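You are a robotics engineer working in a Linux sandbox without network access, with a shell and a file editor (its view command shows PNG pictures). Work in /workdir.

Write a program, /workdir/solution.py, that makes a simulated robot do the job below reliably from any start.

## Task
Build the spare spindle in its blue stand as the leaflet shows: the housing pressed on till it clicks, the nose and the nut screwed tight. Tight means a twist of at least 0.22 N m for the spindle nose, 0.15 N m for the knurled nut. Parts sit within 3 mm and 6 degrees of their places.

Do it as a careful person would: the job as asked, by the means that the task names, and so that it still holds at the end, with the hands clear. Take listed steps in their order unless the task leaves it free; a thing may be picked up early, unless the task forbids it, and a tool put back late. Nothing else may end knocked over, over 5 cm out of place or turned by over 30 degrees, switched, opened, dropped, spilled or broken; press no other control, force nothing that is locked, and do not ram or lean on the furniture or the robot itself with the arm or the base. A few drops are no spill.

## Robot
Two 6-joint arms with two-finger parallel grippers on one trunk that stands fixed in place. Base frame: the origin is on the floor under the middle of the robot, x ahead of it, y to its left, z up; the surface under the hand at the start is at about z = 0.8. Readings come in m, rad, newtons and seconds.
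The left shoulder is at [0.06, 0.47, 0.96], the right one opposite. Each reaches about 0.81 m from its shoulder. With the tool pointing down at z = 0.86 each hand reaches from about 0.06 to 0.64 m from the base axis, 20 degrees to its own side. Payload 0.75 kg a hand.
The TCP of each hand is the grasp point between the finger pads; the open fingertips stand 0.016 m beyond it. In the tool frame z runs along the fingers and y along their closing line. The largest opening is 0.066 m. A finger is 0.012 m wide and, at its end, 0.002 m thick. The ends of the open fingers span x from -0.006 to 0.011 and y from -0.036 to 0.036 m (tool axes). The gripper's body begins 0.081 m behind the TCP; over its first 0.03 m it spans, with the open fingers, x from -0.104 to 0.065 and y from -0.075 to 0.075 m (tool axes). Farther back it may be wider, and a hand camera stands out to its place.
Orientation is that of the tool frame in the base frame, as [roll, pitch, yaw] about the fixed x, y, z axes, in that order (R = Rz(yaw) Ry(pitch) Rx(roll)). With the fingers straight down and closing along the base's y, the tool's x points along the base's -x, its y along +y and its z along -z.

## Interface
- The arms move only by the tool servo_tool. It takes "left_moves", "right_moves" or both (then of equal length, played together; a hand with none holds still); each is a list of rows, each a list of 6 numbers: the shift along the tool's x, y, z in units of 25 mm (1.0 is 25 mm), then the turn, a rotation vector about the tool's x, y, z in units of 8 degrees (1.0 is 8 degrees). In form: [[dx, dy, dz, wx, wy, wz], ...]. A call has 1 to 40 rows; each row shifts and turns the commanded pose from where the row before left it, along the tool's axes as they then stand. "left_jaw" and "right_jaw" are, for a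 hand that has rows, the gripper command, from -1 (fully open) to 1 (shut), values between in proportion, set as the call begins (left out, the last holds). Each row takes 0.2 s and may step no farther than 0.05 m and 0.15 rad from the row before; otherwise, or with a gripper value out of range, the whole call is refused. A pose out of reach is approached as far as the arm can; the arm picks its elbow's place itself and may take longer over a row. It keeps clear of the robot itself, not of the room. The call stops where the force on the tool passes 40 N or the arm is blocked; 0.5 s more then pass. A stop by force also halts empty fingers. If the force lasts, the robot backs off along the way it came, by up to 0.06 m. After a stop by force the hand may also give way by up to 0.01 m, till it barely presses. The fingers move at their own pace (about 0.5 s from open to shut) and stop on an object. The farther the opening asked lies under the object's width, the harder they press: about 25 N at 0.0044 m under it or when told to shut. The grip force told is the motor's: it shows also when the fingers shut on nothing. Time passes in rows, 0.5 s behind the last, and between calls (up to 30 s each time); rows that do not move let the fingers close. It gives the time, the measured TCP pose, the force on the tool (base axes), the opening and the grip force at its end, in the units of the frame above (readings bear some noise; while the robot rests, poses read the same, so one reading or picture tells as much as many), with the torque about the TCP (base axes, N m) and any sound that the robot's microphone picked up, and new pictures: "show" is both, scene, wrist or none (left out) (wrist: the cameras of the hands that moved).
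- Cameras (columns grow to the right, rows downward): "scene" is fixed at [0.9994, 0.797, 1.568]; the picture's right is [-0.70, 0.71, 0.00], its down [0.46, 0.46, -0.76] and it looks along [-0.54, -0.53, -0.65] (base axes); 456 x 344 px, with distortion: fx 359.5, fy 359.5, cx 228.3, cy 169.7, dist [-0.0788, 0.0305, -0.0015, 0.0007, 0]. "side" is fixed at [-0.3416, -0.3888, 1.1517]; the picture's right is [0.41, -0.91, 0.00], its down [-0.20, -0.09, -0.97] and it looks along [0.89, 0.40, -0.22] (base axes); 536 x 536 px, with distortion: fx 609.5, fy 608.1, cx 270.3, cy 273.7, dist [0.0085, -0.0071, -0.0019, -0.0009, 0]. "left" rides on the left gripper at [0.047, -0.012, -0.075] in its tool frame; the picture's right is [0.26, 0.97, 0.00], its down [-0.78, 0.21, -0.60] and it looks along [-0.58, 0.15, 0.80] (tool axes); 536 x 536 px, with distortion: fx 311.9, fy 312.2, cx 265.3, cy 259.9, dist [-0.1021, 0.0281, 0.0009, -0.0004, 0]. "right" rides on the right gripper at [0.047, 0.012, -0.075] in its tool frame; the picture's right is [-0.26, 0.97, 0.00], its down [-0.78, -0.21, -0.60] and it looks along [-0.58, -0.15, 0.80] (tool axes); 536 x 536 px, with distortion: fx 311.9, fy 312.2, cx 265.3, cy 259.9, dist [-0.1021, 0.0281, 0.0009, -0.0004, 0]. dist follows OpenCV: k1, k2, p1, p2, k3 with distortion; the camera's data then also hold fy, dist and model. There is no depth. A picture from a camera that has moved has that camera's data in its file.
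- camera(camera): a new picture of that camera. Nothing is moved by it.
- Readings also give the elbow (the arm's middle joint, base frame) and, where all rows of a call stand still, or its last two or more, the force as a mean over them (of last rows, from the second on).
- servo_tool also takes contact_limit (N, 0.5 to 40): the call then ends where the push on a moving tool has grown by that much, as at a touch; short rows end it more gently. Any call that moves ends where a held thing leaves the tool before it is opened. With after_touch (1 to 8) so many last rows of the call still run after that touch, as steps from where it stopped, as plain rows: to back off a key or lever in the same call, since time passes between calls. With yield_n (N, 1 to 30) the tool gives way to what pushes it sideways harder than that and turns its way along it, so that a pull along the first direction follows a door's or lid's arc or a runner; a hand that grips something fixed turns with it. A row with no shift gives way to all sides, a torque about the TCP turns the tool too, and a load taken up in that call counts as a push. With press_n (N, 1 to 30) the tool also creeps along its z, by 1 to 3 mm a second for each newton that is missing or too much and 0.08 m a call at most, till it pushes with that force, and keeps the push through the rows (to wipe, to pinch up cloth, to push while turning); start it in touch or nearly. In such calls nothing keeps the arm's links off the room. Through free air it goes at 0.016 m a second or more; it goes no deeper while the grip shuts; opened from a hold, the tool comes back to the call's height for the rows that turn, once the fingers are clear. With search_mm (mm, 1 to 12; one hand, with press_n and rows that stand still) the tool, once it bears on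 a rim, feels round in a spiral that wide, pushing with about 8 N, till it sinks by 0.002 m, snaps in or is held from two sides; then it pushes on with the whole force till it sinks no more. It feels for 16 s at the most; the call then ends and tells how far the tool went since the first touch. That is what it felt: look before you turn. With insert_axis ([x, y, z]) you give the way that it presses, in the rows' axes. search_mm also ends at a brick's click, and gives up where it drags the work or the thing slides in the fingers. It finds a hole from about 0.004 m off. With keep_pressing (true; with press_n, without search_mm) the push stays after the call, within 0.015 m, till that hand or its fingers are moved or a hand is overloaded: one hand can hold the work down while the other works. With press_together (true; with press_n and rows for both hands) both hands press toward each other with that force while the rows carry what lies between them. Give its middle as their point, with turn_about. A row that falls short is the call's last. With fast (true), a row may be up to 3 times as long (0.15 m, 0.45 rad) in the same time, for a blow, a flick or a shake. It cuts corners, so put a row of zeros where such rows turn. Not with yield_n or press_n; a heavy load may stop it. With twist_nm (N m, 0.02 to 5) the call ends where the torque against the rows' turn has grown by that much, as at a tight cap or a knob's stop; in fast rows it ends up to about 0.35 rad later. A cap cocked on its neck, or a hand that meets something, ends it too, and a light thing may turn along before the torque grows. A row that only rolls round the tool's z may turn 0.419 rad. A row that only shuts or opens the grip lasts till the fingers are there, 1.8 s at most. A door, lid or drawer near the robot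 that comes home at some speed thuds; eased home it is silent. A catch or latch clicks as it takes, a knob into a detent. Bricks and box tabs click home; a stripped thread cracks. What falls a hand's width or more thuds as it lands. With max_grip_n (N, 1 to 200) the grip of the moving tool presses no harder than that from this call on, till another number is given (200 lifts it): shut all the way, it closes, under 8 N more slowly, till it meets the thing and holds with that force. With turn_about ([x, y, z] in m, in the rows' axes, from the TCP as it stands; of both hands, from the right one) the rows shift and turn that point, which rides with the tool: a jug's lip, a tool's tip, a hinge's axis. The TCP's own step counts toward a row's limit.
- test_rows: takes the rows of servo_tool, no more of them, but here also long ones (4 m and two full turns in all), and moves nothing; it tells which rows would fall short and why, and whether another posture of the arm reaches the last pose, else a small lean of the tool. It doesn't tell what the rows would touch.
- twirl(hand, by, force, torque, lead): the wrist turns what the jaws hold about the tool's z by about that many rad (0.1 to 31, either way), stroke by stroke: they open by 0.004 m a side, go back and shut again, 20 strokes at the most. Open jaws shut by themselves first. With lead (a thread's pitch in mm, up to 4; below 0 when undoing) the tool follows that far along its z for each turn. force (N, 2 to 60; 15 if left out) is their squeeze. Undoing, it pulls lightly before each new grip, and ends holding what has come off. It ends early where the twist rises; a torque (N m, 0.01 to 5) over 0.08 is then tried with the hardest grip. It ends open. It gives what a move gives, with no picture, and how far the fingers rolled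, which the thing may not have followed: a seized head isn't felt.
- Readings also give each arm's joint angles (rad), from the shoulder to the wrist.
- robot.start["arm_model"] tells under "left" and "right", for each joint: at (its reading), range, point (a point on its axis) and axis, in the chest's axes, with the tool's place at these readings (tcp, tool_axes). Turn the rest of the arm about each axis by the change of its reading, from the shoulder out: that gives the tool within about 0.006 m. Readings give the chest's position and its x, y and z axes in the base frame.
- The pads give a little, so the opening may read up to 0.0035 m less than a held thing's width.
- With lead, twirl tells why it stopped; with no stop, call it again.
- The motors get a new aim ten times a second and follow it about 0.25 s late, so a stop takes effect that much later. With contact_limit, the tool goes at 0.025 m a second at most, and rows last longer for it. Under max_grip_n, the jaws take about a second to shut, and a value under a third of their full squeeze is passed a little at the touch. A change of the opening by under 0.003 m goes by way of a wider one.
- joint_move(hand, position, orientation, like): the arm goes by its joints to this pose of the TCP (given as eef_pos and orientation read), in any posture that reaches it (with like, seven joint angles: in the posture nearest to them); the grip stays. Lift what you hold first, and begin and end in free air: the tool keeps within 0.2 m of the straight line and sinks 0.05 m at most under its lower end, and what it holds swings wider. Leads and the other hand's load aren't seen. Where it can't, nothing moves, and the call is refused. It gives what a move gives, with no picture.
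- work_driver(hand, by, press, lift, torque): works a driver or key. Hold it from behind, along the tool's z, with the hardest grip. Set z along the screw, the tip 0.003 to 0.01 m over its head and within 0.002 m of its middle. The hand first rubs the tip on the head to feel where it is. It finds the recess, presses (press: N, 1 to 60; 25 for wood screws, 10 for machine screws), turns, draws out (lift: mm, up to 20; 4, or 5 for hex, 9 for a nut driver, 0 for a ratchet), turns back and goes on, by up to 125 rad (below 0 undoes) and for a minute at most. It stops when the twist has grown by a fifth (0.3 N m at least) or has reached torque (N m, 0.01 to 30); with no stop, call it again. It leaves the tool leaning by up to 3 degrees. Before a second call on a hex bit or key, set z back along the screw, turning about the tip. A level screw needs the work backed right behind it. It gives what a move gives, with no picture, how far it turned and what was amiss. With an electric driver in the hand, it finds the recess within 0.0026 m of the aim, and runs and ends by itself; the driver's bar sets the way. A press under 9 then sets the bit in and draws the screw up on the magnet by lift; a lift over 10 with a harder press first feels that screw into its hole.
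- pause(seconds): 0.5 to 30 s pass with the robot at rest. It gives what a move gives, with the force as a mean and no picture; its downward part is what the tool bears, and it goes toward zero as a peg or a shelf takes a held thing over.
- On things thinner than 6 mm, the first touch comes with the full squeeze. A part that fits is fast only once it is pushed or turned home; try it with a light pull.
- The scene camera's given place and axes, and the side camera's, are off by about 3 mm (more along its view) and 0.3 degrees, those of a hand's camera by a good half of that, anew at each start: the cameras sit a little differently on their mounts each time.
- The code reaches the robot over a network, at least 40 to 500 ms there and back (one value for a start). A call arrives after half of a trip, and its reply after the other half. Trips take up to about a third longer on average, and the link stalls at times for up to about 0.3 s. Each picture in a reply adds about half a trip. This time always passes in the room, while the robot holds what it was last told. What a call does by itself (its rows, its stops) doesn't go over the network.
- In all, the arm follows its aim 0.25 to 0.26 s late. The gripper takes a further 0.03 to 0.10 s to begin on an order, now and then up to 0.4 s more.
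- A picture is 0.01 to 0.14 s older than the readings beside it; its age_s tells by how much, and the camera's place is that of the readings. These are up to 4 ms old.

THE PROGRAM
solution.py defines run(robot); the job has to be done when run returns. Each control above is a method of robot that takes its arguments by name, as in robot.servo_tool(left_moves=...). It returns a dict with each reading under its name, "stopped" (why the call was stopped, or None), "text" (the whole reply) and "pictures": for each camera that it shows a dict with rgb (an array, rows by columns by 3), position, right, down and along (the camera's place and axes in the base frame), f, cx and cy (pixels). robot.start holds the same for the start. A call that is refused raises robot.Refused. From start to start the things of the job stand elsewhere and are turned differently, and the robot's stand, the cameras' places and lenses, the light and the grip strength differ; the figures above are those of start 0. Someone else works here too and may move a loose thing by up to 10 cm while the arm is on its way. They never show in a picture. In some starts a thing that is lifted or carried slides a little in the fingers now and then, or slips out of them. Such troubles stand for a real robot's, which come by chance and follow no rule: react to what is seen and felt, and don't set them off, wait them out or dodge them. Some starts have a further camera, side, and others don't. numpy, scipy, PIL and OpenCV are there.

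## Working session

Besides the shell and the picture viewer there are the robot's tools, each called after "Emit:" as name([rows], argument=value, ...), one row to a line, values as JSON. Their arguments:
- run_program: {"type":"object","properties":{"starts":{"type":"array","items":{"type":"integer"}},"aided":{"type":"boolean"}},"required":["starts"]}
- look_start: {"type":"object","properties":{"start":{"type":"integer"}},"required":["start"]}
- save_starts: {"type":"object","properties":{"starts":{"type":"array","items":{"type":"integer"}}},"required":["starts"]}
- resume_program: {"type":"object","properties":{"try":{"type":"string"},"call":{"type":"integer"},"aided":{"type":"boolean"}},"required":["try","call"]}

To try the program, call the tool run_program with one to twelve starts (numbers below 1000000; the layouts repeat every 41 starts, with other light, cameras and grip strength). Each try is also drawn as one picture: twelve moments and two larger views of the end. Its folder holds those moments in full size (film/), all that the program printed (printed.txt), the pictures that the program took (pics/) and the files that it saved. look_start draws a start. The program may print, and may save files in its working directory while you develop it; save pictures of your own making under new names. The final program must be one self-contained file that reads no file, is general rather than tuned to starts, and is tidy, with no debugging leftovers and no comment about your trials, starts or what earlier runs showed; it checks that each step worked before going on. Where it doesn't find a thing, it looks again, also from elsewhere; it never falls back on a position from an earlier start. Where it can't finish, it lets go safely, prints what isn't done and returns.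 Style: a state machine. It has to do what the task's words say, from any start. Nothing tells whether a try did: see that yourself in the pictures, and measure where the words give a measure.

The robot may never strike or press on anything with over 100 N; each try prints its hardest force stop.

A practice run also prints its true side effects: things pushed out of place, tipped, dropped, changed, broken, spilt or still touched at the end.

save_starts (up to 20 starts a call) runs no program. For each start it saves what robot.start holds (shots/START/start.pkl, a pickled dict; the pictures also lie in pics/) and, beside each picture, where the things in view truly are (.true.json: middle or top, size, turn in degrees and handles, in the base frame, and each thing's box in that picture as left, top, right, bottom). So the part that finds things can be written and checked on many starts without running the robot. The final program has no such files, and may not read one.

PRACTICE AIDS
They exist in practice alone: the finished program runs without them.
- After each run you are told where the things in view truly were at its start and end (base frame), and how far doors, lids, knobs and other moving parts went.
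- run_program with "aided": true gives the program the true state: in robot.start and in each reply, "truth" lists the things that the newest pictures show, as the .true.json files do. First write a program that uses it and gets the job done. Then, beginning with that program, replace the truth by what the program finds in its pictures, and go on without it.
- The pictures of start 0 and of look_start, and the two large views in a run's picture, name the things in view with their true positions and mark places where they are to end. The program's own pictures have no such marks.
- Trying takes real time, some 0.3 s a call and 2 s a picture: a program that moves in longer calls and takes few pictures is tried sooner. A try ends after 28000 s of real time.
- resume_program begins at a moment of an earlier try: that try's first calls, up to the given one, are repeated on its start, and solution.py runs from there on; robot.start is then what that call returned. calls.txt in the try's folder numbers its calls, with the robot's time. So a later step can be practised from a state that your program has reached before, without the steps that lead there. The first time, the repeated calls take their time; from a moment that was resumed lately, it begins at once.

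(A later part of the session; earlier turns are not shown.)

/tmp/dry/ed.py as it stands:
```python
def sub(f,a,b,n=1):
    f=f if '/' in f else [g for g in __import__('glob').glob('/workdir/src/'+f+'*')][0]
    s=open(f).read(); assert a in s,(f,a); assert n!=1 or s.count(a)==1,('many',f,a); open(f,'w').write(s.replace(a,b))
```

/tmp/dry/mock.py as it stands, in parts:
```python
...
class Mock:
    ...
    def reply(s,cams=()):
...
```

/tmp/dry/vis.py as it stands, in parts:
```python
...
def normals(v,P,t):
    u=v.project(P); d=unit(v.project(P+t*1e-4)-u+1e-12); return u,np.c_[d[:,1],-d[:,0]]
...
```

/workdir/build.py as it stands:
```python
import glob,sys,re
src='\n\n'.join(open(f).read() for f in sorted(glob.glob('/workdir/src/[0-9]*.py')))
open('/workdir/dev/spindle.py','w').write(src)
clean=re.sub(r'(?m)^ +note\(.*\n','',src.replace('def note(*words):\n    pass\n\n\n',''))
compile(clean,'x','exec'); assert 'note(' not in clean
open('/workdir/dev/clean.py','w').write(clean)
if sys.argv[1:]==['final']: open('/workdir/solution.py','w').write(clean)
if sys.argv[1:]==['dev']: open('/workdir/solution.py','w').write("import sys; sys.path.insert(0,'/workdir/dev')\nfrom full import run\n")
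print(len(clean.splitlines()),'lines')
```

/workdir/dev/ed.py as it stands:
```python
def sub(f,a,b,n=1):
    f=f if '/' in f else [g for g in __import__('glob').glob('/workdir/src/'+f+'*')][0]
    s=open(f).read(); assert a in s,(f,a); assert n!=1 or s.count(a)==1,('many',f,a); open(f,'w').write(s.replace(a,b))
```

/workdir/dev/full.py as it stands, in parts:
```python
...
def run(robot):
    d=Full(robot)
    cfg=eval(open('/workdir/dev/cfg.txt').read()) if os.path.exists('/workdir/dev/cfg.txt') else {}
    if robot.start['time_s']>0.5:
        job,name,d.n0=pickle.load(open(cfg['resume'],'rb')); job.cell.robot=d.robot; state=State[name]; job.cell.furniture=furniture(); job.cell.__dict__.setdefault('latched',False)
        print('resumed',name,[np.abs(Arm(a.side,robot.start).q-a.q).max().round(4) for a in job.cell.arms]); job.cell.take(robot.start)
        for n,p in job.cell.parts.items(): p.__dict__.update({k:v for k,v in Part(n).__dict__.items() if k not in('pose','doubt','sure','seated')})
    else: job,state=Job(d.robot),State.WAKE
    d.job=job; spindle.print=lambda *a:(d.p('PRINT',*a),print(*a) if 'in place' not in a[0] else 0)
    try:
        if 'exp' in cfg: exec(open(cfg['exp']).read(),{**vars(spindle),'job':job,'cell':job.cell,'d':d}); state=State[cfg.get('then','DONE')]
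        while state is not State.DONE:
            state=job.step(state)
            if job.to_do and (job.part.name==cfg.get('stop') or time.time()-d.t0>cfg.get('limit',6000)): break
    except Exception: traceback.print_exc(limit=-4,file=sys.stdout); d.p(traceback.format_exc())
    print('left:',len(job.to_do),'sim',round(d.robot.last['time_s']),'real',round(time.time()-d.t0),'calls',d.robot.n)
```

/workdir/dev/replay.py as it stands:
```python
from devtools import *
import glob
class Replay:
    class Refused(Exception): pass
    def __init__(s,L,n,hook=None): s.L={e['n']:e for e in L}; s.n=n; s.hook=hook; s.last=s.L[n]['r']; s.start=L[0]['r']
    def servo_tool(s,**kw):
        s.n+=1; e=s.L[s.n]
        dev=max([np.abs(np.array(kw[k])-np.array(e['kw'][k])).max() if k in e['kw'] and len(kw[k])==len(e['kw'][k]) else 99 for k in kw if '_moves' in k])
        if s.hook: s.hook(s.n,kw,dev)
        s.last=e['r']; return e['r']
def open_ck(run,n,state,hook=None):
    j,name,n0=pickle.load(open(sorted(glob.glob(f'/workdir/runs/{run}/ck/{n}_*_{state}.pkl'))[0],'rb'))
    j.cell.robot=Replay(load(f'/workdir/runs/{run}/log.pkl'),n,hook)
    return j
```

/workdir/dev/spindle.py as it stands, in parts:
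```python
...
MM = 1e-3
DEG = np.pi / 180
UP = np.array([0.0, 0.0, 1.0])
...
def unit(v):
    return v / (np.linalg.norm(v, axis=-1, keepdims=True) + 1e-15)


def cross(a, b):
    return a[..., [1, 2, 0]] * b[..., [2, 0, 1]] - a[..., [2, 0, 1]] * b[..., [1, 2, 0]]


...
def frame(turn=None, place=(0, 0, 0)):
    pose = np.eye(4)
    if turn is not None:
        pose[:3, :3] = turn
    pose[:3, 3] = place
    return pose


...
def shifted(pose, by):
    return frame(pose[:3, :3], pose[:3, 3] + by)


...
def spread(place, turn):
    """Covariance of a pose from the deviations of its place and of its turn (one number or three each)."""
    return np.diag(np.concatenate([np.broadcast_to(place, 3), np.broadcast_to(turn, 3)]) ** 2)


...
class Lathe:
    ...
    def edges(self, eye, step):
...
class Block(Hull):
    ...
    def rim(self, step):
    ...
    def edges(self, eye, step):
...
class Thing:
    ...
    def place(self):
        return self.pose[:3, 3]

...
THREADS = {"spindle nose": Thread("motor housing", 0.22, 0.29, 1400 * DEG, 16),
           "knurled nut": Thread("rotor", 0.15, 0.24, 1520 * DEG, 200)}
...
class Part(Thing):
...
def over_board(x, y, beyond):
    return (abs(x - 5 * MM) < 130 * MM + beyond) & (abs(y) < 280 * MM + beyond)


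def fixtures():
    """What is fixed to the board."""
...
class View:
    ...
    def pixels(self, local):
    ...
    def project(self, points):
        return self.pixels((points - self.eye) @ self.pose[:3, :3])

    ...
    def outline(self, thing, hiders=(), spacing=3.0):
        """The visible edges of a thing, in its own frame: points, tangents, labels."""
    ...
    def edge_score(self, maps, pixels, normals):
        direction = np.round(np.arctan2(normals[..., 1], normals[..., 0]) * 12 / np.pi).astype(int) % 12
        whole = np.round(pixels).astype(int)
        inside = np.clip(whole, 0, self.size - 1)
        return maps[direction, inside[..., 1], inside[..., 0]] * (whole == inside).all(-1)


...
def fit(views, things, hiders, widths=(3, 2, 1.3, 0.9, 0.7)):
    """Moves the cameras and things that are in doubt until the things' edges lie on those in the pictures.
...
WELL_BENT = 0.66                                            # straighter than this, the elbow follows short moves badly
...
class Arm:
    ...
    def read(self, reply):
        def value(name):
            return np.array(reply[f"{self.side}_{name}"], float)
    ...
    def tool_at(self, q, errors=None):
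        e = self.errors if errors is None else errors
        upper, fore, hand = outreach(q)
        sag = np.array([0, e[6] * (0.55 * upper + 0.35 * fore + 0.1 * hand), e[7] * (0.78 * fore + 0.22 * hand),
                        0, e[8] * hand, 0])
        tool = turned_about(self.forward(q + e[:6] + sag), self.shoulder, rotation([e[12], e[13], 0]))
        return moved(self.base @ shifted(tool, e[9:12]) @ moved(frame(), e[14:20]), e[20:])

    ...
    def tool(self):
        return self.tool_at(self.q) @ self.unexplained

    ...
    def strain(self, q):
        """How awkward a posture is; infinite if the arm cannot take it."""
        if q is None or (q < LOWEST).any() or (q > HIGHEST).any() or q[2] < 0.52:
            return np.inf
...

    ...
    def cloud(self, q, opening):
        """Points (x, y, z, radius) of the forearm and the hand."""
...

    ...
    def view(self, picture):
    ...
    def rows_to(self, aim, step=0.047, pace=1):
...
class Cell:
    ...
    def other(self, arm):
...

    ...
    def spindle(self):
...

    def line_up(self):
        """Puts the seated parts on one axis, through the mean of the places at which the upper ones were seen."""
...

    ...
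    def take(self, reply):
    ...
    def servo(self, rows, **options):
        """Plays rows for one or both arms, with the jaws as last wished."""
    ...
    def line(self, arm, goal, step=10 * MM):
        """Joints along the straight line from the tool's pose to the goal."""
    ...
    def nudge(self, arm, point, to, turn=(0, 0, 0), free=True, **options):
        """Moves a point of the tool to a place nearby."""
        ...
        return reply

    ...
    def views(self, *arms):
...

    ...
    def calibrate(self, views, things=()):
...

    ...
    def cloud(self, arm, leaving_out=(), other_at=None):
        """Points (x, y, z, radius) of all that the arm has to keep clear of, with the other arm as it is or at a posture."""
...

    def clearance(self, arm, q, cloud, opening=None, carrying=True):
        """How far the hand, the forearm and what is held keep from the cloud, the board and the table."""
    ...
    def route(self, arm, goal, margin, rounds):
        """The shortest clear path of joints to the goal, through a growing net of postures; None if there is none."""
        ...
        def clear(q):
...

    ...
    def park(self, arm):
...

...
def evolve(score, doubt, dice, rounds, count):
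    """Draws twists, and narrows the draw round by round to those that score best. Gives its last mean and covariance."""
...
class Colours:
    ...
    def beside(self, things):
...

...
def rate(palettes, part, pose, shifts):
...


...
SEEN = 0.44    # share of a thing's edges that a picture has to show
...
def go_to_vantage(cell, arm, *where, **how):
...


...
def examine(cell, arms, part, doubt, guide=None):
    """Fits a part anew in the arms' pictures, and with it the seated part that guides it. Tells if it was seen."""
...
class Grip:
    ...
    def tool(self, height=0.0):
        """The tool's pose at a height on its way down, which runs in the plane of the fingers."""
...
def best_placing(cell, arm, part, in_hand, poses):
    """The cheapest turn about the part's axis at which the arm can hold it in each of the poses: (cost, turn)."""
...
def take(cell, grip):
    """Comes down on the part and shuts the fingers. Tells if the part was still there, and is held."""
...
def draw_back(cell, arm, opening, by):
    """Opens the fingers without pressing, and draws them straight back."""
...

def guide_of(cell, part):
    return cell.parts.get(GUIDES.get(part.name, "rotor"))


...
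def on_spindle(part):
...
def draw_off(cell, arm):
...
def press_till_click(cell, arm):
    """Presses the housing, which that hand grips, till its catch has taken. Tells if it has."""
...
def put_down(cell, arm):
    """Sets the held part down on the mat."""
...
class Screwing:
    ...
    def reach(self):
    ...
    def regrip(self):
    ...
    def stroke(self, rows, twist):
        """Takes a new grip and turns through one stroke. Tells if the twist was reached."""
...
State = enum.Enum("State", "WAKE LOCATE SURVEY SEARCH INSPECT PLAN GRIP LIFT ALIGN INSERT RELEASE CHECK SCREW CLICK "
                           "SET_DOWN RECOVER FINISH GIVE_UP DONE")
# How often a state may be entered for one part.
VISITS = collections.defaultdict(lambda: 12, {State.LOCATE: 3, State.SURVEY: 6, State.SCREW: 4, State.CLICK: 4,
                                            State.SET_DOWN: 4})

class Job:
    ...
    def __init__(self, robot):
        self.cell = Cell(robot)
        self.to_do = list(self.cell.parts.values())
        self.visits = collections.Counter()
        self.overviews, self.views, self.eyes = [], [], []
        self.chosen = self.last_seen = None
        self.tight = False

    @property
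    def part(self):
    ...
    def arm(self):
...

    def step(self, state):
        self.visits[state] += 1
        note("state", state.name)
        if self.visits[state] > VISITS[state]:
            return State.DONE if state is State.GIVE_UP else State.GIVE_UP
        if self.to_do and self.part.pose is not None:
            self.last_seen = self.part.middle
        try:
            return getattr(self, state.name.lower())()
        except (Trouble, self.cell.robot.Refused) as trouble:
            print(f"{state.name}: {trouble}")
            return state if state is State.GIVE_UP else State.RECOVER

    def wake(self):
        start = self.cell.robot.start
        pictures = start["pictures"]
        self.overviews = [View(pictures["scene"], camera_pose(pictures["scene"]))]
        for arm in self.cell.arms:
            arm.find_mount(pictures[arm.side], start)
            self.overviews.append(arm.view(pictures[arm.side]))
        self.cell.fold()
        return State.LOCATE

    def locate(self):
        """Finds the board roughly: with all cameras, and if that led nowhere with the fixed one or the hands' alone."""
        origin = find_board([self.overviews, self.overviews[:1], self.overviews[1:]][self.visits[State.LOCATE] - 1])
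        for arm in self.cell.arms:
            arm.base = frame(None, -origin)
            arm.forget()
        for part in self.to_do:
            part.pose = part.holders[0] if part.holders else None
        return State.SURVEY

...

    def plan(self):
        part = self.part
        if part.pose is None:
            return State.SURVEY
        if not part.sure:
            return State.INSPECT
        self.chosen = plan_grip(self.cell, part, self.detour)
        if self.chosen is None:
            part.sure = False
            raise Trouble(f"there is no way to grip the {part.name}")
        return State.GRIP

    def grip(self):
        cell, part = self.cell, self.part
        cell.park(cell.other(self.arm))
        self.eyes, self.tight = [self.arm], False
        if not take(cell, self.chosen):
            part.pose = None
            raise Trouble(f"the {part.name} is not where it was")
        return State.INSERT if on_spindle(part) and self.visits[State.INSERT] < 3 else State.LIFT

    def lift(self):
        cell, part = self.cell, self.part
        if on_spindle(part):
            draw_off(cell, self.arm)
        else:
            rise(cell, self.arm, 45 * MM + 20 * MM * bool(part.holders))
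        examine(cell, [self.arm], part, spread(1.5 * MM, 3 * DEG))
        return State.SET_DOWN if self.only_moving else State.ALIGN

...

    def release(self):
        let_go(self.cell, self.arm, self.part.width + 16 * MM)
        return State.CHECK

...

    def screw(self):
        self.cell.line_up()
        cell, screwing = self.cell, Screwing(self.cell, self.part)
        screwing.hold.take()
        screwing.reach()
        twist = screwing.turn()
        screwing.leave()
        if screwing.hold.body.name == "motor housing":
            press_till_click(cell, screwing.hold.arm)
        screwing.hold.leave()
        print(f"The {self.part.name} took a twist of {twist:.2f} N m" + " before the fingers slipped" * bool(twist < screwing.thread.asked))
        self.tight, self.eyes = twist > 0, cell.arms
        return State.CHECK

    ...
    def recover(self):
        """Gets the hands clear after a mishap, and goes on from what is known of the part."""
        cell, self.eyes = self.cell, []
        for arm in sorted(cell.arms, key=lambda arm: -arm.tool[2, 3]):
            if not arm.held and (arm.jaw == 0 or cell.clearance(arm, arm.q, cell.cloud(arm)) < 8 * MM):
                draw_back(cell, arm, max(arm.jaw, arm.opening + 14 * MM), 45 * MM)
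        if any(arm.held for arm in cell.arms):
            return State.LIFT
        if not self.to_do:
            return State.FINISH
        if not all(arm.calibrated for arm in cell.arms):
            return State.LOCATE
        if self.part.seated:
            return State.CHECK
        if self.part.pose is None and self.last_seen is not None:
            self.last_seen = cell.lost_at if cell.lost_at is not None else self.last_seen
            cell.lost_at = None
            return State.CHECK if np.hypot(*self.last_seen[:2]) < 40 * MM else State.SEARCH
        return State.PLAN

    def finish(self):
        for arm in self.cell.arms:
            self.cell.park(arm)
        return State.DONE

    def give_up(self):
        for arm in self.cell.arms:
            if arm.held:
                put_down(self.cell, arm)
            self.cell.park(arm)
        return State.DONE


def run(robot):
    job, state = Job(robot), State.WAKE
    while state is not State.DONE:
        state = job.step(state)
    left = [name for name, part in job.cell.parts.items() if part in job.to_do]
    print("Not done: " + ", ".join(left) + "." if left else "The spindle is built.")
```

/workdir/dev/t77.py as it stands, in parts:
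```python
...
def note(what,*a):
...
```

```bash
cd /workdir; cp -r src ckpt/src_052; cd dev; cat > edit1.py <<'E'
from ed import sub
# shapes
sub('20','''        points = np.vstack([np.linspace(a, b, int(np.linalg.norm(b - a) / 0.012) + 2) for a, b in self.corners[list(pairs)]])
''','''        points = np.vstack([np.linspace(a, b, int(np.linalg.norm(b - a) / 0.012) + 2)
                            for a, b in self.corners[list(pairs)]])
''')
sub('20','''    def rim(self, step):
''','''    def rim(self, step):
        """Points round the outline, with their normals."""
''')
sub('20','# ---------------------------------------------------------------- shapes\n# A shape gives its edges as seen from an eye (points, tangents, outward normals, labels), tells which points it hides\n# from that eye, and has a cloud of surface points for clearance checks. Sizes are given in mm.',
 '# ---------------------------------------------------------------- shapes\n# A shape gives its edges as seen from an eye (points, tangents, outward normals), tells which points it hides from\n# that eye, and has a cloud of surface points for clearance checks. Sizes are given in mm.')
sub('20','found.append((out * r + UP * z, cross(UP, out), normal, np.full(len(out), i)))','found.append((out * r + UP * z, cross(UP, out), normal))')
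sub('20','''nr * UP - nz * out, nr * out + nz * UP,
                                  np.full(count, 100 + i)))''','''nr * UP - nz * out, nr * out + nz * UP))''')
sub('20','unit(out + UP), np.zeros(len(rim), int))]','unit(out + UP))]')
sub('20','UP + 0 * out, out, np.full(count, 100)))','UP + 0 * out, out))')
sub('20','''        rims = self.pocket.edges(eye, step)
        rims[3] = rims[3] + 1
        return [np.concatenate(pair) for pair in zip(super().edges(eye, step), rims)]''','''        return [np.concatenate(pair) for pair in zip(super().edges(eye, step), self.pocket.edges(eye, step))]''')
sub('40','in its own frame: points, tangents, labels."""','in its own frame: points and tangents."""')
sub('40','points, tangents, normals, labels = thing','points, tangents, normals = thing')
sub('40','return points[ok], tangents[ok], labels[ok]','return points[ok], tangents[ok]')
sub('40','for (view, thing), (points, tangents, _) in outlines','for (view, thing), (points, tangents) in outlines')
sub('40','*view.outline(thing, things, 7.0)[:2])','*view.outline(thing, things, 7.0))')
sub('40','''    def pixels(self, local):
''','''    def pixels(self, local):
        """Where points of the camera's frame fall in the picture."""
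''')
sub('50','0 * self.points, np.zeros(len(self.points), int)','0 * self.points')
sub('66','rim, tangents, _ = view.outline','rim, tangents = view.outline')
sub('66','points, tangents, _ = view.outline','points, tangents = view.outline')
# kit
sub('30','''PROFILES = {
    "rear cover": [(5.1, 0), (25, 0), (26, 0.9), (26, 19), (21.8, 19), (21.8, 24.8), (20.6, 26), (14.2, 26), (13.2, 24.9),
                   (13.2, 20), (5.1, 20)],''','''# The parts in the order of the leaflet, each with its profile of (radius, height) in mm.
PROFILES = {
    "rear cover": [(5.1, 0), (25, 0), (26, 0.9), (26, 19), (21.8, 19), (21.8, 24.8), (20.6, 26), (14.2, 26),
                   (13.2, 24.9), (13.2, 20), (5.1, 20)],''')
sub('30','''(7.2, 154.8), (5.3, 156), (5.3, 140), (0, 140)],''','''(7.2, 154.8), (5.3, 156), (5.3, 140),
              (0, 140)],''')
sub('30','''(3.4, 31.4), (3.4, 50), (0, 50)],''','''(3.4, 31.4), (3.4, 50),
                           (0, 50)],''')
sub('30','''HOLDERS = {"rotor": [(80, 225, 2)], "long trimming burr": [(90, -220, 0), (20, -220, 0)]}
GUIDES = {"rear cover": None, "small bearing": "rear cover", "rotor": "small bearing", "long trimming burr": "brass collet"}
''','''
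# The holes in the board's two blocks, in which the slender parts are kept.
HOLDERS = {"rotor": [(80, 225, 2)], "long trimming burr": [(90, -220, 0), (20, -220, 0)]}
# The part that each one goes into. All others go over the rotor.
GUIDES = {"rear cover": None, "small bearing": "rear cover", "rotor": "small bearing",
          "long trimming burr": "brass collet"}
''')
sub('30','''class Part(Thing):
''','''class Part(Thing):
    """A part of the spindle. It is `sure` once it has been seen closely, and `seated` once it is in its place."""

''')
sub('30','''def over_board(x, y, beyond):
''','''def over_board(x, y, beyond):
    """Which places lie over the board, widened by that much."""
''')
sub('30','"""What stands around the board."""','"""Room to keep out of around the board: shelf, leaflet, clamp, machine, the robot\'s own plinth and the like."""')
# arm
sub('50','''"""Command less reading of each joint while it turns back and forth. The shoulder's band grows with the reach."""''','''"""Command less reading of each joint as it turns back, and forth. The shoulder's band grows with the reach."""''')
sub('50','''        self.force, self.torque = value("force"), value("torque")''','''        self.force = value("force")''')
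sub('50','''    def read(self, reply):
''','''    def read(self, reply):
        """Takes in the readings. The joints are refined from the tool's pose, which is told more finely."""
''')
sub('50','''    def tool_at(self, q, errors=None):
''','''    def tool_at(self, q, errors=None):
        """The tool's true pose at these readings."""
''')
sub('50','''    def view(self, picture):
''','''    def view(self, picture):
        """A view from this arm's camera, with its own fingers masked."""
''')
sub('50','''    def rows_to(self, aim, step=0.047, pace=1):
''','''    def rows_to(self, aim, step=0.047, pace=1):
        """Rows that take the command straight to a new aim."""
''')
# cell
sub('60','''    def take(self, reply):
''','''    def take(self, reply):
        """Takes in a reply. The housing's catch is heard to snap when it takes, and to pop when it lets go."""
''')
sub('60','"""Travels to a pose by way of a point above it, so that the joints arrive turning as they do on the way down."""','"""Travels to a pose by way of a point above it, so that the joints arrive turning as on the way down."""')
sub('60','''    def calibrate(self, views, things=()):
''','''    def calibrate(self, views, things=()):
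        """Like `measure`, for cameras that may be some degrees off."""
''')
sub('60','"""Points (x, y, z, radius) of all that the arm has to keep clear of, with the other arm as it is or at a posture."""','"""Points (x, y, z, radius) of all that the arm has to keep clear of, the other arm as it is or at a posture."""')
sub('60','''        fresh = [end + by * np.array([0, -1, 0.15, 0, 0.85 * np.cos(end[3]), 0]) for end in ends for by in (0.12, 0.3, 0.6)]
        fresh += [np.array([waist, -0.5, 1.6, *end[3:]]) for end in ends if abs(end[3]) > 1 for waist in (end[0], arm.parked[0])]
''','''        fresh = [end + by * np.array([0, -1, 0.15, 0, 0.85 * np.cos(end[3]), 0])
                 for end in ends for by in (0.12, 0.3, 0.6)]
        fresh += [np.array([waist, -0.5, 1.6, *end[3:]])
                  for end in ends if abs(end[3]) > 1 for waist in (end[0], arm.parked[0])]
''')
sub('60','''self.dice.normal(0, step / lengths) for step in (0.015, 0.03, 0.06) * 7]''','''self.dice.normal(0, step / lengths)
                     for step in (0.015, 0.03, 0.06) * 7]''')
sub('60','''        return self.route(arm, goal, 18 * MM, 3) or self.route(arm, goal, 11 * MM, 5) or self.route(arm, goal, 5 * MM, 12)''','''        """A path with as wide a margin as there is room for; None if there is none."""
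        return (self.route(arm, goal, 18 * MM, 3) or self.route(arm, goal, 11 * MM, 5)
                or self.route(arm, goal, 5 * MM, 12))''')
sub('65','"""Draws twists, and narrows the draw round by round to those that score best. Gives its last mean and covariance."""','"""Draws twists, narrows the draw round by round to those that score best, and gives its last mean."""')
sub('65','''    return mean, doubt
''','''    return mean
''')
sub('65','evolve(score, doubt, dice, 14, 200)[0])','evolve(score, doubt, dice, 14, 200))')
sub('66','evolve(score, doubt, dice, 10, 300)[0]','evolve(score, doubt, dice, 10, 300)')
sub('65','''"""Moves a camera that is much in doubt to where the board's outlines fall best on the steps in blue that it sees."""''','''"""Moves a camera that is much in doubt to where the board's outlines fall best on the steps in blue."""''')
sub('66','''    def beside(self, things):
''','''    def beside(self, things):
        """A mask of what the picture shows beside these things."""
''')
sub('66','''/ (middle - view.eye) .dot(middle - view.eye)''','''/ np.sum((middle - view.eye) ** 2)''')
sub('66','''    peaks = (patch == cv2.dilate(patch, np.ones((int(size) * 2 + 1,) * 2))) & (patch > max(0.012, 0.3 * patch.max() * (part.colour == "dark")))
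''','''    least = max(0.012, 0.3 * patch.max() if part.colour == "dark" else 0)
    peaks = (patch == cv2.dilate(patch, np.ones((int(size) * 2 + 1,) * 2))) & (patch > least)
''')
sub('66','''            pose = frame(turn, place * (1, 1, 0) + UP * np.maximum(by_board, by_table)[fits].mean() - turn @ shape.middle)
            heights = np.maximum(by_board, by_table)[fits]
''','''            heights = np.maximum(by_board, by_table)[fits]
            pose = frame(turn, place * (1, 1, 0) + UP * heights.mean() - turn @ shape.middle)
''')
sub('66','''            best = max(best, (rate(palettes, part, trial.pose, np.zeros((1, 3)))[0] - unlikely, trial.pose), key=lambda b: b[0])
''','''            fitted = rate(palettes, part, trial.pose, np.zeros((1, 3)))[0] - unlikely
            best = max(best, (fitted, trial.pose), key=merit)
''')
sub('66','''        best = max(best, (counts @ shares / (counts.sum() + 10), trial.pose), key=lambda option: option[0])''','''        best = max(best, (counts @ shares / (counts.sum() + 10), trial.pose), key=merit)''')
sub('66','''        counts, shares = np.array(list(fit(views, [trial], [cell.fixtures[3:]] * len(views), (2, 1.3, 0.9)).values())).T
''','''        support = fit(views, [trial], [cell.fixtures[3:]] * len(views), (2, 1.3, 0.9))
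        counts, shares = np.array(list(support.values())).T
''')
sub('66','rough.sort(key=lambda option: -option[0])','rough.sort(key=merit, reverse=True)')
sub('66','sorted(found, key=lambda option: -option[0])','sorted(found, key=merit, reverse=True)')
sub('66','''        return sum(view.edge_score(maps, view.project(points @ turns + thing.middle + twists[:, None, :3]), normals).sum(1)
''','''        middles = thing.middle + twists[:, None, :3]
        return sum(view.edge_score(maps, view.project(points @ turns + middles), normals).sum(1)
''')
sub('68','''    `aside` is the line of sight's angle from the fingers: up to 24 degrees it passes ahead of them, beyond that between.
    `reserved` are further clouds to keep clear of.''','''    `aside` is the line of sight's angle from the fingers: up to 24 degrees it passes ahead of them, beyond that
    between them. `reserved` are further clouds to keep clear of.''')
sub('68','''def go_to_vantage(cell, arm, *where, **how):
''','''def go_to_vantage(cell, arm, *where, **how):
    """Tells if there was a vantage with a clear way to it."""
''')
sub('68','"""A view of the bench whose camera pose the fixtures bear out, or None. It calibrates the arm, afresh if need be."""','"""A view whose camera pose the fixtures bear out, or None. It calibrates the arm, afresh if need be."""')
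sub('68','max([(0.47, None, before)] + trials, key=lambda t: t[0])','max([(0.47, None, before)] + trials, key=merit)')
sub('68','''            if go_to_vantage(cell, arm, focus, (slope + 10 * steeper) * DEG, distance * MM, 14 * DEG, (turn + 30 * veer) * DEG):
''','''            slope, turn = (slope + 10 * steeper) * DEG, (turn + 30 * veer) * DEG
            if go_to_vantage(cell, arm, focus, slope, distance * MM, 14 * DEG, turn):
''')
sub('68','''def examine(cell, arms, part, doubt, guide=None):
    """Fits a part anew in the arms' pictures, and with it the seated part that guides it. Tells if it was seen."""
''','''def examine(cell, arms, part, doubt, guide=None, clearly=False):
    """Fits a part anew in the arms' pictures, and with it the seated part that guides it. Tells if it was seen.

    A part in a hand is also sought where it may have slid to. If it is not seen, all stays as it was.
    """
''')
sub('68','''        trials.append((counts @ shares / (counts.sum() + 3) - 0.04 * bool(attempt), [(item, dict(vars(item))) for item, _ in kept]))
''','''        needed = max(SEEN, clearly * CLEAR * np.mean([view.agreement for view in views.values()]))
        margin = counts @ shares / (counts.sum() + 3) - needed - 0.04 * bool(attempt)
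        trials.append((margin, [(item, dict(vars(item))) for item, _ in kept]))
''')
sub('68','''        if trials[-1][0] > SEEN + 0.1:
            break
    share, states = max(trials, key=lambda trial: trial[0])
    if share > SEEN:''','''        if margin > 0.1:
            break
    margin, states = max(trials, key=merit)
    if margin > 0:''')
sub('68','    return share > SEEN','    return margin > 0')
sub('68','''SEEN = 0.44    # share of a thing's edges that a picture has to show
''','''SEEN = 0.44     # share of a thing's edges that a picture has to show
CLEAR = 0.85    # to be seen clearly, that share as against the share of all known edges
''')
sub('50','max(trials, key=lambda trial: trial[0])[1]','max(trials, key=merit)[1]')
sub('10','''UP = np.array([0.0, 0.0, 1.0])
''','''UP = np.array([0.0, 0.0, 1.0])
merit = price = operator.itemgetter(0)    # options are tuples that begin with their score or their cost
''')
sub('10','import itertools\n','import itertools\nimport operator\n')
sub('68','sorted(options, key=lambda option: option[0])','sorted(options, key=price)')
sub('70','sorted(options, key=lambda option: option[0])','sorted(options, key=price)',2)
sub('80','max(plans, key=lambda plan: plan[0])','max(plans, key=merit)')
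sub('80','max(plan[0] for plan in plans) < 50','max(map(merit, plans)) < 50')
# skills
sub('70','''        if all(arm.strain(q) < np.inf and cell.clearance(arm, q, cloud, part.width + 4 * MM, False) > 0 for q in joints):
''','''        if all(arm.strain(q) < np.inf and cell.clearance(arm, q, cloud, opening, False) > 0 for q in joints):
''')
sub('70','''    cloud, options = cell.cloud(arm, [part], cell.other(arm).parked), []
    for turn in np''','''    cloud, opening, options = cell.cloud(arm, [part], cell.other(arm).parked), part.width + 4 * MM, []
    for turn in np''')
sub('70','''    cost, turn = best_placing(cell, arm, part, in_hand, [frame(None, UP * z) for z in (part.landing + 2 * MM, part.entry + 0.03)])
''','''    poses = [frame(None, UP * z) for z in (part.landing + 2 * MM, part.entry + 30 * MM)]
    cost, turn = best_placing(cell, arm, part, in_hand, poses)
''')
sub('70','''    spots = spots[np.argsort(4 * far + np.linalg.norm(spots - (-0.05, 0.13 * heir.sign, 0), axis=1) - 10 * np.minimum(room, 0.04))]
''','''    unhandy = np.linalg.norm(spots - (-0.05, 0.13 * heir.sign, 0), axis=1)
    spots = spots[np.argsort(4 * far + unhandy - 10 * np.minimum(room, 0.04))]
''')
sub('70','''    poses = {earlier: earlier.pose for earlier in itertools.takewhile(lambda other: other is not part, cell.parts.values())}
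''','''    order = list(cell.parts.values())
    poses = {earlier: earlier.pose for earlier in order[:order.index(part)]}
''')
sub('70','''    paths = [cell.line(arm, shifted(arm.tool, (back * away + up * UP) * MM)) for back, up in ((50, 45), (50, 15), (20, 45), (0, 45))]
''','''    paths = [cell.line(arm, shifted(arm.tool, (back * away + up * UP) * MM))
             for back, up in ((50, 45), (50, 15), (20, 45), (0, 45))]
''')
sub('70','''    reply = cell.servo({arm: [[0.0] * 6] * 3}, press_n=press, search_mm=3, insert_axis=[float(v) for v in -arm.tool[2, :3]])
    note("feel", arm.held.place * 1e3, reply["stopped"])
''','''    down = [float(v) for v in -arm.tool[2, :3]]
    cell.servo({arm: [STILL] * 3}, press_n=press, search_mm=3, insert_axis=down)
    note("feel", arm.held.place * 1e3, cell.latched)
''')
sub('60','[[0.0] * 6] * (length','[STILL] * (length')
sub('60','[[0.0] * 6] * rows','[STILL] * rows')
sub('60','{arm: [[0.0] * 6] for arm in arms}','{arm: [STILL] for arm in arms}')
sub('60','''AGREED = 0.33    # share of the known edges that a picture has to show for its camera's pose to count
''','''AGREED = 0.33        # share of the known edges that a picture has to show for its camera's pose to count
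STILL = [0.0] * 6    # a row that does not move
''')
sub('70','''        cell.nudge(arm, arm.in_hand[:3, 3], pose[:3, 3] + UP * height, cross(part.axis, pose[:3, 2]) * (height > MM), height > 0)
''','''        turn = cross(part.axis, pose[:3, 2]) * (height > MM)
        cell.nudge(arm, arm.in_hand[:3, 3], pose[:3, 3] + UP * height, turn, free=height > 0)
''')
sub('70','if examine(cell, eyes, part, spread([MM, MM, 1.5 * MM], 1.5 * DEG)):','if examine(cell, eyes, part, spread([MM, MM, 1.5 * MM], 1.5 * DEG), clearly=True):')
sub('70','''def draw_off(cell, arm):
''','''def draw_off(cell, arm):
    """Draws the held part off the spindle again, along its line."""
''')
# threads
sub('80','''        holds = [cls(cell, arm, body, away * DEG, lean * DEG) for away in range(-30, 61, 15) for lean in range(70, 101, 10)]
''','''        holds = [cls(cell, arm, body, away * DEG, lean * DEG)
                 for away in range(-30, 61, 15) for lean in range(70, 101, 10)]
''')
sub('80','''    def take(self):
''','''    def take(self):
        """Comes in along the fingers, correcting the arm by its camera on the way, and shuts them."""
''')
sub('80','''            return arm.strain(q) < 3.5 and q[2] > WELL_BENT and self.cell.clearance(arm, q, cloud, self.opening) > 4 * MM
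''','''            return (arm.strain(q) < 3.5 and q[2] > WELL_BENT
                    and self.cell.clearance(arm, q, cloud, self.opening) > 4 * MM)
''')
sub('80','''    def reach(self):
''','''    def reach(self):
        """Brings the open fingers of the turning hand round the part."""
''')
sub('80','"""Swings the hand to a heading, after so many rows of waiting. Tells if it ended early, at the twist that was asked."""','"""Swings the hand to a heading, after so many rows of waiting. Tells if a twist ended it early."""')
sub('80','''    def regrip(self):
''','''    def regrip(self):
        """Opens, swings back and shuts again, and makes sure that both hands hold."""
''')
sub('80','''        return next((twist for twist in np.arange(thread.aim, 0.6 * thread.asked, -0.018) if self.stroke(36, twist)), 0)
''','''        twists = np.arange(thread.aim, 0.6 * thread.asked, -0.018).round(3)
        return next((twist for twist in twists if self.stroke(36, twist)), 0)
''')
E
python edit1.py && cd .. && python build.py dev && cd dev && python unused.py; grep -n "outline(" *.py | grep -v "^spindle\|^clean\|^t[0-9]" | cut -c1-150
```

```text
2331 lines
import numpy
arg edges eye
arg edges step
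arg hides eye
no doc: ['frame', 'run', 'edges', 'edges', 'hides', 'hides', 'step', 'wake', 'plan', 'grip', 'lift', 'screw', 'give_up', 'score']
2068     """The state machine. Each state has a method of its name, which does the step, checks it and names the next state."""
2196         self.eyes = [arm] + [other] * go_to_vantage(cell, other, UP * (part.entry + 5 * MM), 25 * DEG, 0.18, reserved=reserved)
2204         """Lowers the part onto its seat. Once the housing is on this is first tried lightly, as a push may free its catch."""
2209             if part.place[2] < part.landing + 4.5 * MM and (part.name != "motor housing" or press_till_click(cell, arm)):
2225             self.eyes = [arm for arm in cell.arms if go_to_vantage(cell, arm, UP * height + part.shape.middle, 30 * DEG, 0.2)]
2243         """Goes by the height that was seen where it belies the count of the turns. A part that stands high is not tight."""
2267         print(f"The {self.part.name} took a twist of {twist:.2f} N m" + " before the fingers slipped" * bool(twist < screwing.thread.asked))
ba.py:13:                P,t,g,ok,c,step=outline(v,sh,T,hiders_for(name,b),px,mask,True)
ba2.py:33:                pts,tan,lab=v.outline(t,o['hid'][s])
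devtools.py:14:        P=v.outline(t,hiders,spacing)[0]
edit1.py:25:sub('40','*view.outline(thing, things, 7.0)[:2])','*view.outline(thing, things, 7.0))')
vis.py:91:def outline(v,shape,T,hiders=(),px=3,mask=None,full=False):
vis.py:136:        E=[outline(v,sh,T,[b for b in list(bodies)+list(extra) if not(isinstance(sh,Lathe) and isinstance(b[0],Block))],4,mask) for sh,T in
vis.py:150:    E=[outline(v,sh,T,[b for b in bodies if not(isinstance(sh,Lathe) and isinstance(b[0],Block))],7) for sh,T in bodies]
```

```bash
cd /workdir/dev; cat > edit2.py <<'E'
from ed import sub
sub('90','''VISITS = collections.defaultdict(lambda: 12, {State.LOCATE: 3, State.SURVEY: 6, State.SCREW: 4, State.CLICK: 4,
                                            State.SET_DOWN: 4})''','''VISITS = {state: 12 for state in State} | {State.LOCATE: 3, State.SURVEY: 6, State.SCREW: 4, State.CLICK: 4,
                                           State.SET_DOWN: 4}''')
sub('90','''    """The state machine. Each state has a method of its name, which does the step, checks it and names the next state."""
''','''    """The state machine. Each state has a method of its name, which does the step, checks it and names the next state.

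    For each part it runs PLAN, GRIP, LIFT, ALIGN, INSERT, RELEASE and CHECK; for the nose and the nut also SCREW.
    """
''')
sub('90','''        self.tight = False

    @property''','''        self.tight, self.twists = False, {}

    @property''')
sub('90','''    def step(self, state):
''','''    def step(self, state):
        """Runs one state and gives the next."""
''')
sub('90','except (Trouble, self.cell.robot.Refused) as trouble:','except (Trouble, self.cell.robot.Refused, np.linalg.LinAlgError) as trouble:')
sub('90','''    def wake(self):
''','''    def wake(self):
        """Finds how the cameras sit on the hands, and folds the arms out of the way."""
''')
sub('90','''        """Finds the board roughly: with all cameras, and if that led nowhere with the fixed one or the hands' alone."""
''','''        """Finds the board roughly: with all cameras, and if that led nowhere with the fixed one or the hands' alone.

        Until the survey shows what stands in the board's blocks, the arms keep clear of what might.
        """
''')
sub('90','''    def plan(self):
''','''    def plan(self):
        """Chooses the arm and the grip for the next part."""
''')
sub('90','''    def grip(self):
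''','''    def grip(self):
        """Takes the part from the bench, or from the spindle if it has stuck there."""
''')
sub('90','''    def lift(self):
''','''    def lift(self):
        """Lifts the part clear, and looks how it sits in the hand."""
''')
sub('90','''        self.eyes = [arm] + [other] * go_to_vantage(cell, other, UP * (part.entry + 5 * MM), 25 * DEG, 0.18, reserved=reserved)
''','''        watched = go_to_vantage(cell, other, UP * (part.entry + 5 * MM), 25 * DEG, 0.18, reserved=reserved)
        self.eyes = [arm, other] if watched else [arm]
''')
sub('90','''        """Lowers the part onto its seat. Once the housing is on this is first tried lightly, as a push may free its catch."""
''','''        """Lowers the part onto its seat. On the housing this is first tried lightly, as a push may free its catch."""
''')
sub('90','''            if part.place[2] < part.landing + 4.5 * MM and (part.name != "motor housing" or press_till_click(cell, arm)):
''','''            down = part.place[2] < part.landing + 4.5 * MM
            if down and (part.name != "motor housing" or press_till_click(cell, arm)):
''')
sub('90','''            self.eyes = [arm for arm in cell.arms if go_to_vantage(cell, arm, UP * height + part.shape.middle, 30 * DEG, 0.2)]
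''','''            focus = UP * height + part.shape.middle
            self.eyes = [arm for arm in cell.arms if go_to_vantage(cell, arm, focus, 30 * DEG, 0.2)]
''')
sub('90','''"""Goes by the height that was seen where it belies the count of the turns. A part that stands high is not tight."""''','''"""Goes by the height that was seen where it belies the count of the turns. What stands high is not tight."""''')
sub('90','''    def screw(self):
        self.cell.line_up()
''','''    def screw(self):
        """Screws the part down and tightens it, while the other hand holds against it."""
        self.cell.line_up()
''')
sub('90','''        twist = screwing.turn()
''','''        twist = self.twists[self.part.name] = screwing.turn()
''')
sub('90','''        print(f"The {self.part.name} took a twist of {twist:.2f} N m" + " before the fingers slipped" * bool(twist < screwing.thread.asked))
''','''        print(f"The {self.part.name} took a twist of {twist:.2f} N m.")
''')
sub('90','''        cell, self.eyes = self.cell, []
        for arm in sorted(cell.arms, key=lambda arm: -arm.tool[2, 3]):
            if not arm.held and (arm.jaw == 0 or cell.clearance(arm, arm.q, cell.cloud(arm)) < 8 * MM):
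                draw_back(cell, arm, max(arm.jaw, arm.opening + 14 * MM), 45 * MM)
''','''        cell, self.eyes = self.cell, []
        free_hands(cell)
''')
sub('70','''def guide_of(cell, part):''','''def free_hands(cell):
    """Opens and draws back each hand that carries nothing but is shut or close to something, the upper one first."""
    for arm in sorted(cell.arms, key=lambda arm: -arm.tool[2, 3]):
        if not arm.held and (arm.jaw == 0 or cell.clearance(arm, arm.q, cell.cloud(arm)) < 8 * MM):
            draw_back(cell, arm, max(arm.jaw, arm.opening + 14 * MM), 45 * MM)


def guide_of(cell, part):''')
sub('90','''    def finish(self):
''','''    def finish(self):
        """Takes the hands clear."""
''')
sub('90','''    def release(self):
''','''    def release(self):
        """Lets go of the part on its seat."""
''')
sub('90','''    def give_up(self):
        for arm in self.cell.arms:
            if arm.held:
                put_down(self.cell, arm)
            self.cell.park(arm)
        return State.DONE
''','''    def give_up(self):
        """Lets go of the spindle, sets down what is carried, and takes the hands clear."""
        cell = self.cell
        free_hands(cell)
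        for arm in sorted(cell.arms, key=lambda arm: bool(arm.held)):
            if arm.held:
                if on_spindle(arm.held):
                    draw_off(cell, arm)
                put_down(cell, arm)
            cell.park(arm)
        return State.DONE

    def undone(self):
        """What is left of the job, in words."""
        left = [f"the {name} is not finished" for name, part in self.cell.parts.items() if part in self.to_do]
        return left + [f"the {name} may not be tight, as the fingers slipped over {twist:.2f} N m"
                       for name, twist in self.twists.items() if twist < THREADS[name].asked]
''')
sub('90','''    left = [name for name, part in job.cell.parts.items() if part in job.to_do]
    print("Not done: " + ", ".join(left) + "." if left else "The spindle is built.")''','''    print(f"Not done: {'; '.join(job.undone())}." if job.undone() else "The spindle is built.")''')
E
python edit2.py && cd .. && python build.py dev && cd dev && python unused.py; sed -i "s/job.cell.__dict__.setdefault('latched',False)/job.__dict__.setdefault('twists',{})/" full.py; (timeout 560 python dry.py 10 38 2>&1 | tail -12)
```

```text
2363 lines
import numpy
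arg edges eye
arg edges step
arg hides eye
no doc: ['frame', 'edges', 'edges', 'hides', 'hides', 'score']
38: left 11 sim 186 grip 46 cpu 22 cover:5.81,left,20,66 SD:cover1 Traceback (most recent call last):
  File "/workdir/dev/spindle.py", line 2137, in step
    return getattr(self, state.name.lower())()
           ~~~~~~~~~~~~~~~~~~~~~~~~~~~~~~~~~^^
  File "/workdir/dev/spindle.py", line 2271, in check
    part.seated, part.sure = False, find_on_spindle(cell, self.eyes, part, height)
                                    ~~~~~~~~~~~~~~~^^^^^^^^^^^^^^^^^^^^^^^^^^^^^^^
  File "/workdir/dev/spindle.py", line 1892, in find_on_spindle
    if examine(cell, eyes, part, spread([MM, MM, 1.5 * MM], 1.5 * DEG), clearly=True):
       ~~~~~~~^^^^^^^^^^^^^^^^^^^^^^^^^^^^^^^^^^^^^^^^^^^^^^^^^^^^^^^^^^^^^^^^^^^^^^^
TypeError: dry.<locals>.examine() got an unexpected keyword argument 'clearly'
 {('SET_DOWN', 'rear cover'): -1.1}
```

```bash
cd /workdir/dev; grep -n "def examine" dry.py; sed -i 's/def examine(\(.*\)):\(.*\)/def examine(\1,clearly=False):\2/' dry.py; grep -n "def examine" dry.py; (timeout 560 python dry.py 10 38 2>&1 | tail -12); timeout 200 python t77.py 052_start157 052_start143
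```

```text
49:    def examine(cell,arms,part,doubt,guide=None):
49:    def examine(cell,arms,part,doubt,guide=None,clearly=False):
10: left 0 sim 855 grip 364 cpu 118 r17/105/90 collet:5.79,right,58,26 r24/120/100 {('GRIP', 'brass collet'): 0.4}
38: left 0 sim 921 grip 389 cpu 121 cover:5.81,left,20,66 SD:cover1 <gl rotor l L1.02 q1.11> <gr housing r L1.03 q1.29> r17/120/90 r17/180/100 {('SET_DOWN', 'rear cover'): -1.1}
rear cover POS [0.94 0.95] NEG []
small bearing POS [0.95 1.  ] NEG [(0.39, 0.53, -2.0, 0.0), (0.33, 0.48, -1.0, 0.0)]
rotor POS [0.97 1.  ] NEG [(0.25, 0.42, 29.0, 0.0), (0.23, 0.43, 13.0, 0.0)]
motor housing POS [0.99 1.01] NEG [(0.29, 0.52, 69.0, 0.0), (0.29, 0.52, 0.0, 0.0)]
cooling fan POS [1.   1.05] NEG [(0.47, 0.77, 62.0, 0.0), (0.39, 0.62, -2.0, 0.0)]
large bearing POS [1.02 1.1 ] NEG [(0.45, 0.75, 57.0, 0.0), (0.38, 0.64, 54.0, 0.0)]
spindle nose POS [1.03 1.04 1.04 1.1 ] NEG [(0.35, 0.64, 70.0, 0.0), (0.31, 0.61, 54.0, 0.0)]
dust ring POS [1.13 1.18] NEG [(0.42, 0.67, 35.0, 0.0), (0.38, 0.63, 29.0, 0.0), (0.34, 0.57, -2.0, 0.0), (0.33, 0.48, -2.0, 0.0)]
brass collet POS [1.02 1.05] NEG [(0.4, 0.59, -1.0, 0.0), (0.36, 0.56, -3.0, 0.0)]
long trimming burr POS [1.03 1.09] NEG [(0.29, 0.51, 20.0, 0.0), (0.24, 0.39, 24.0, 0.0)]
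knurled nut POS [1.   1.08 1.09 1.1 ] NEG [(0.38, 0.61, 48.0, 0.0), (0.33, 0.63, 21.0, 0.0)]
```

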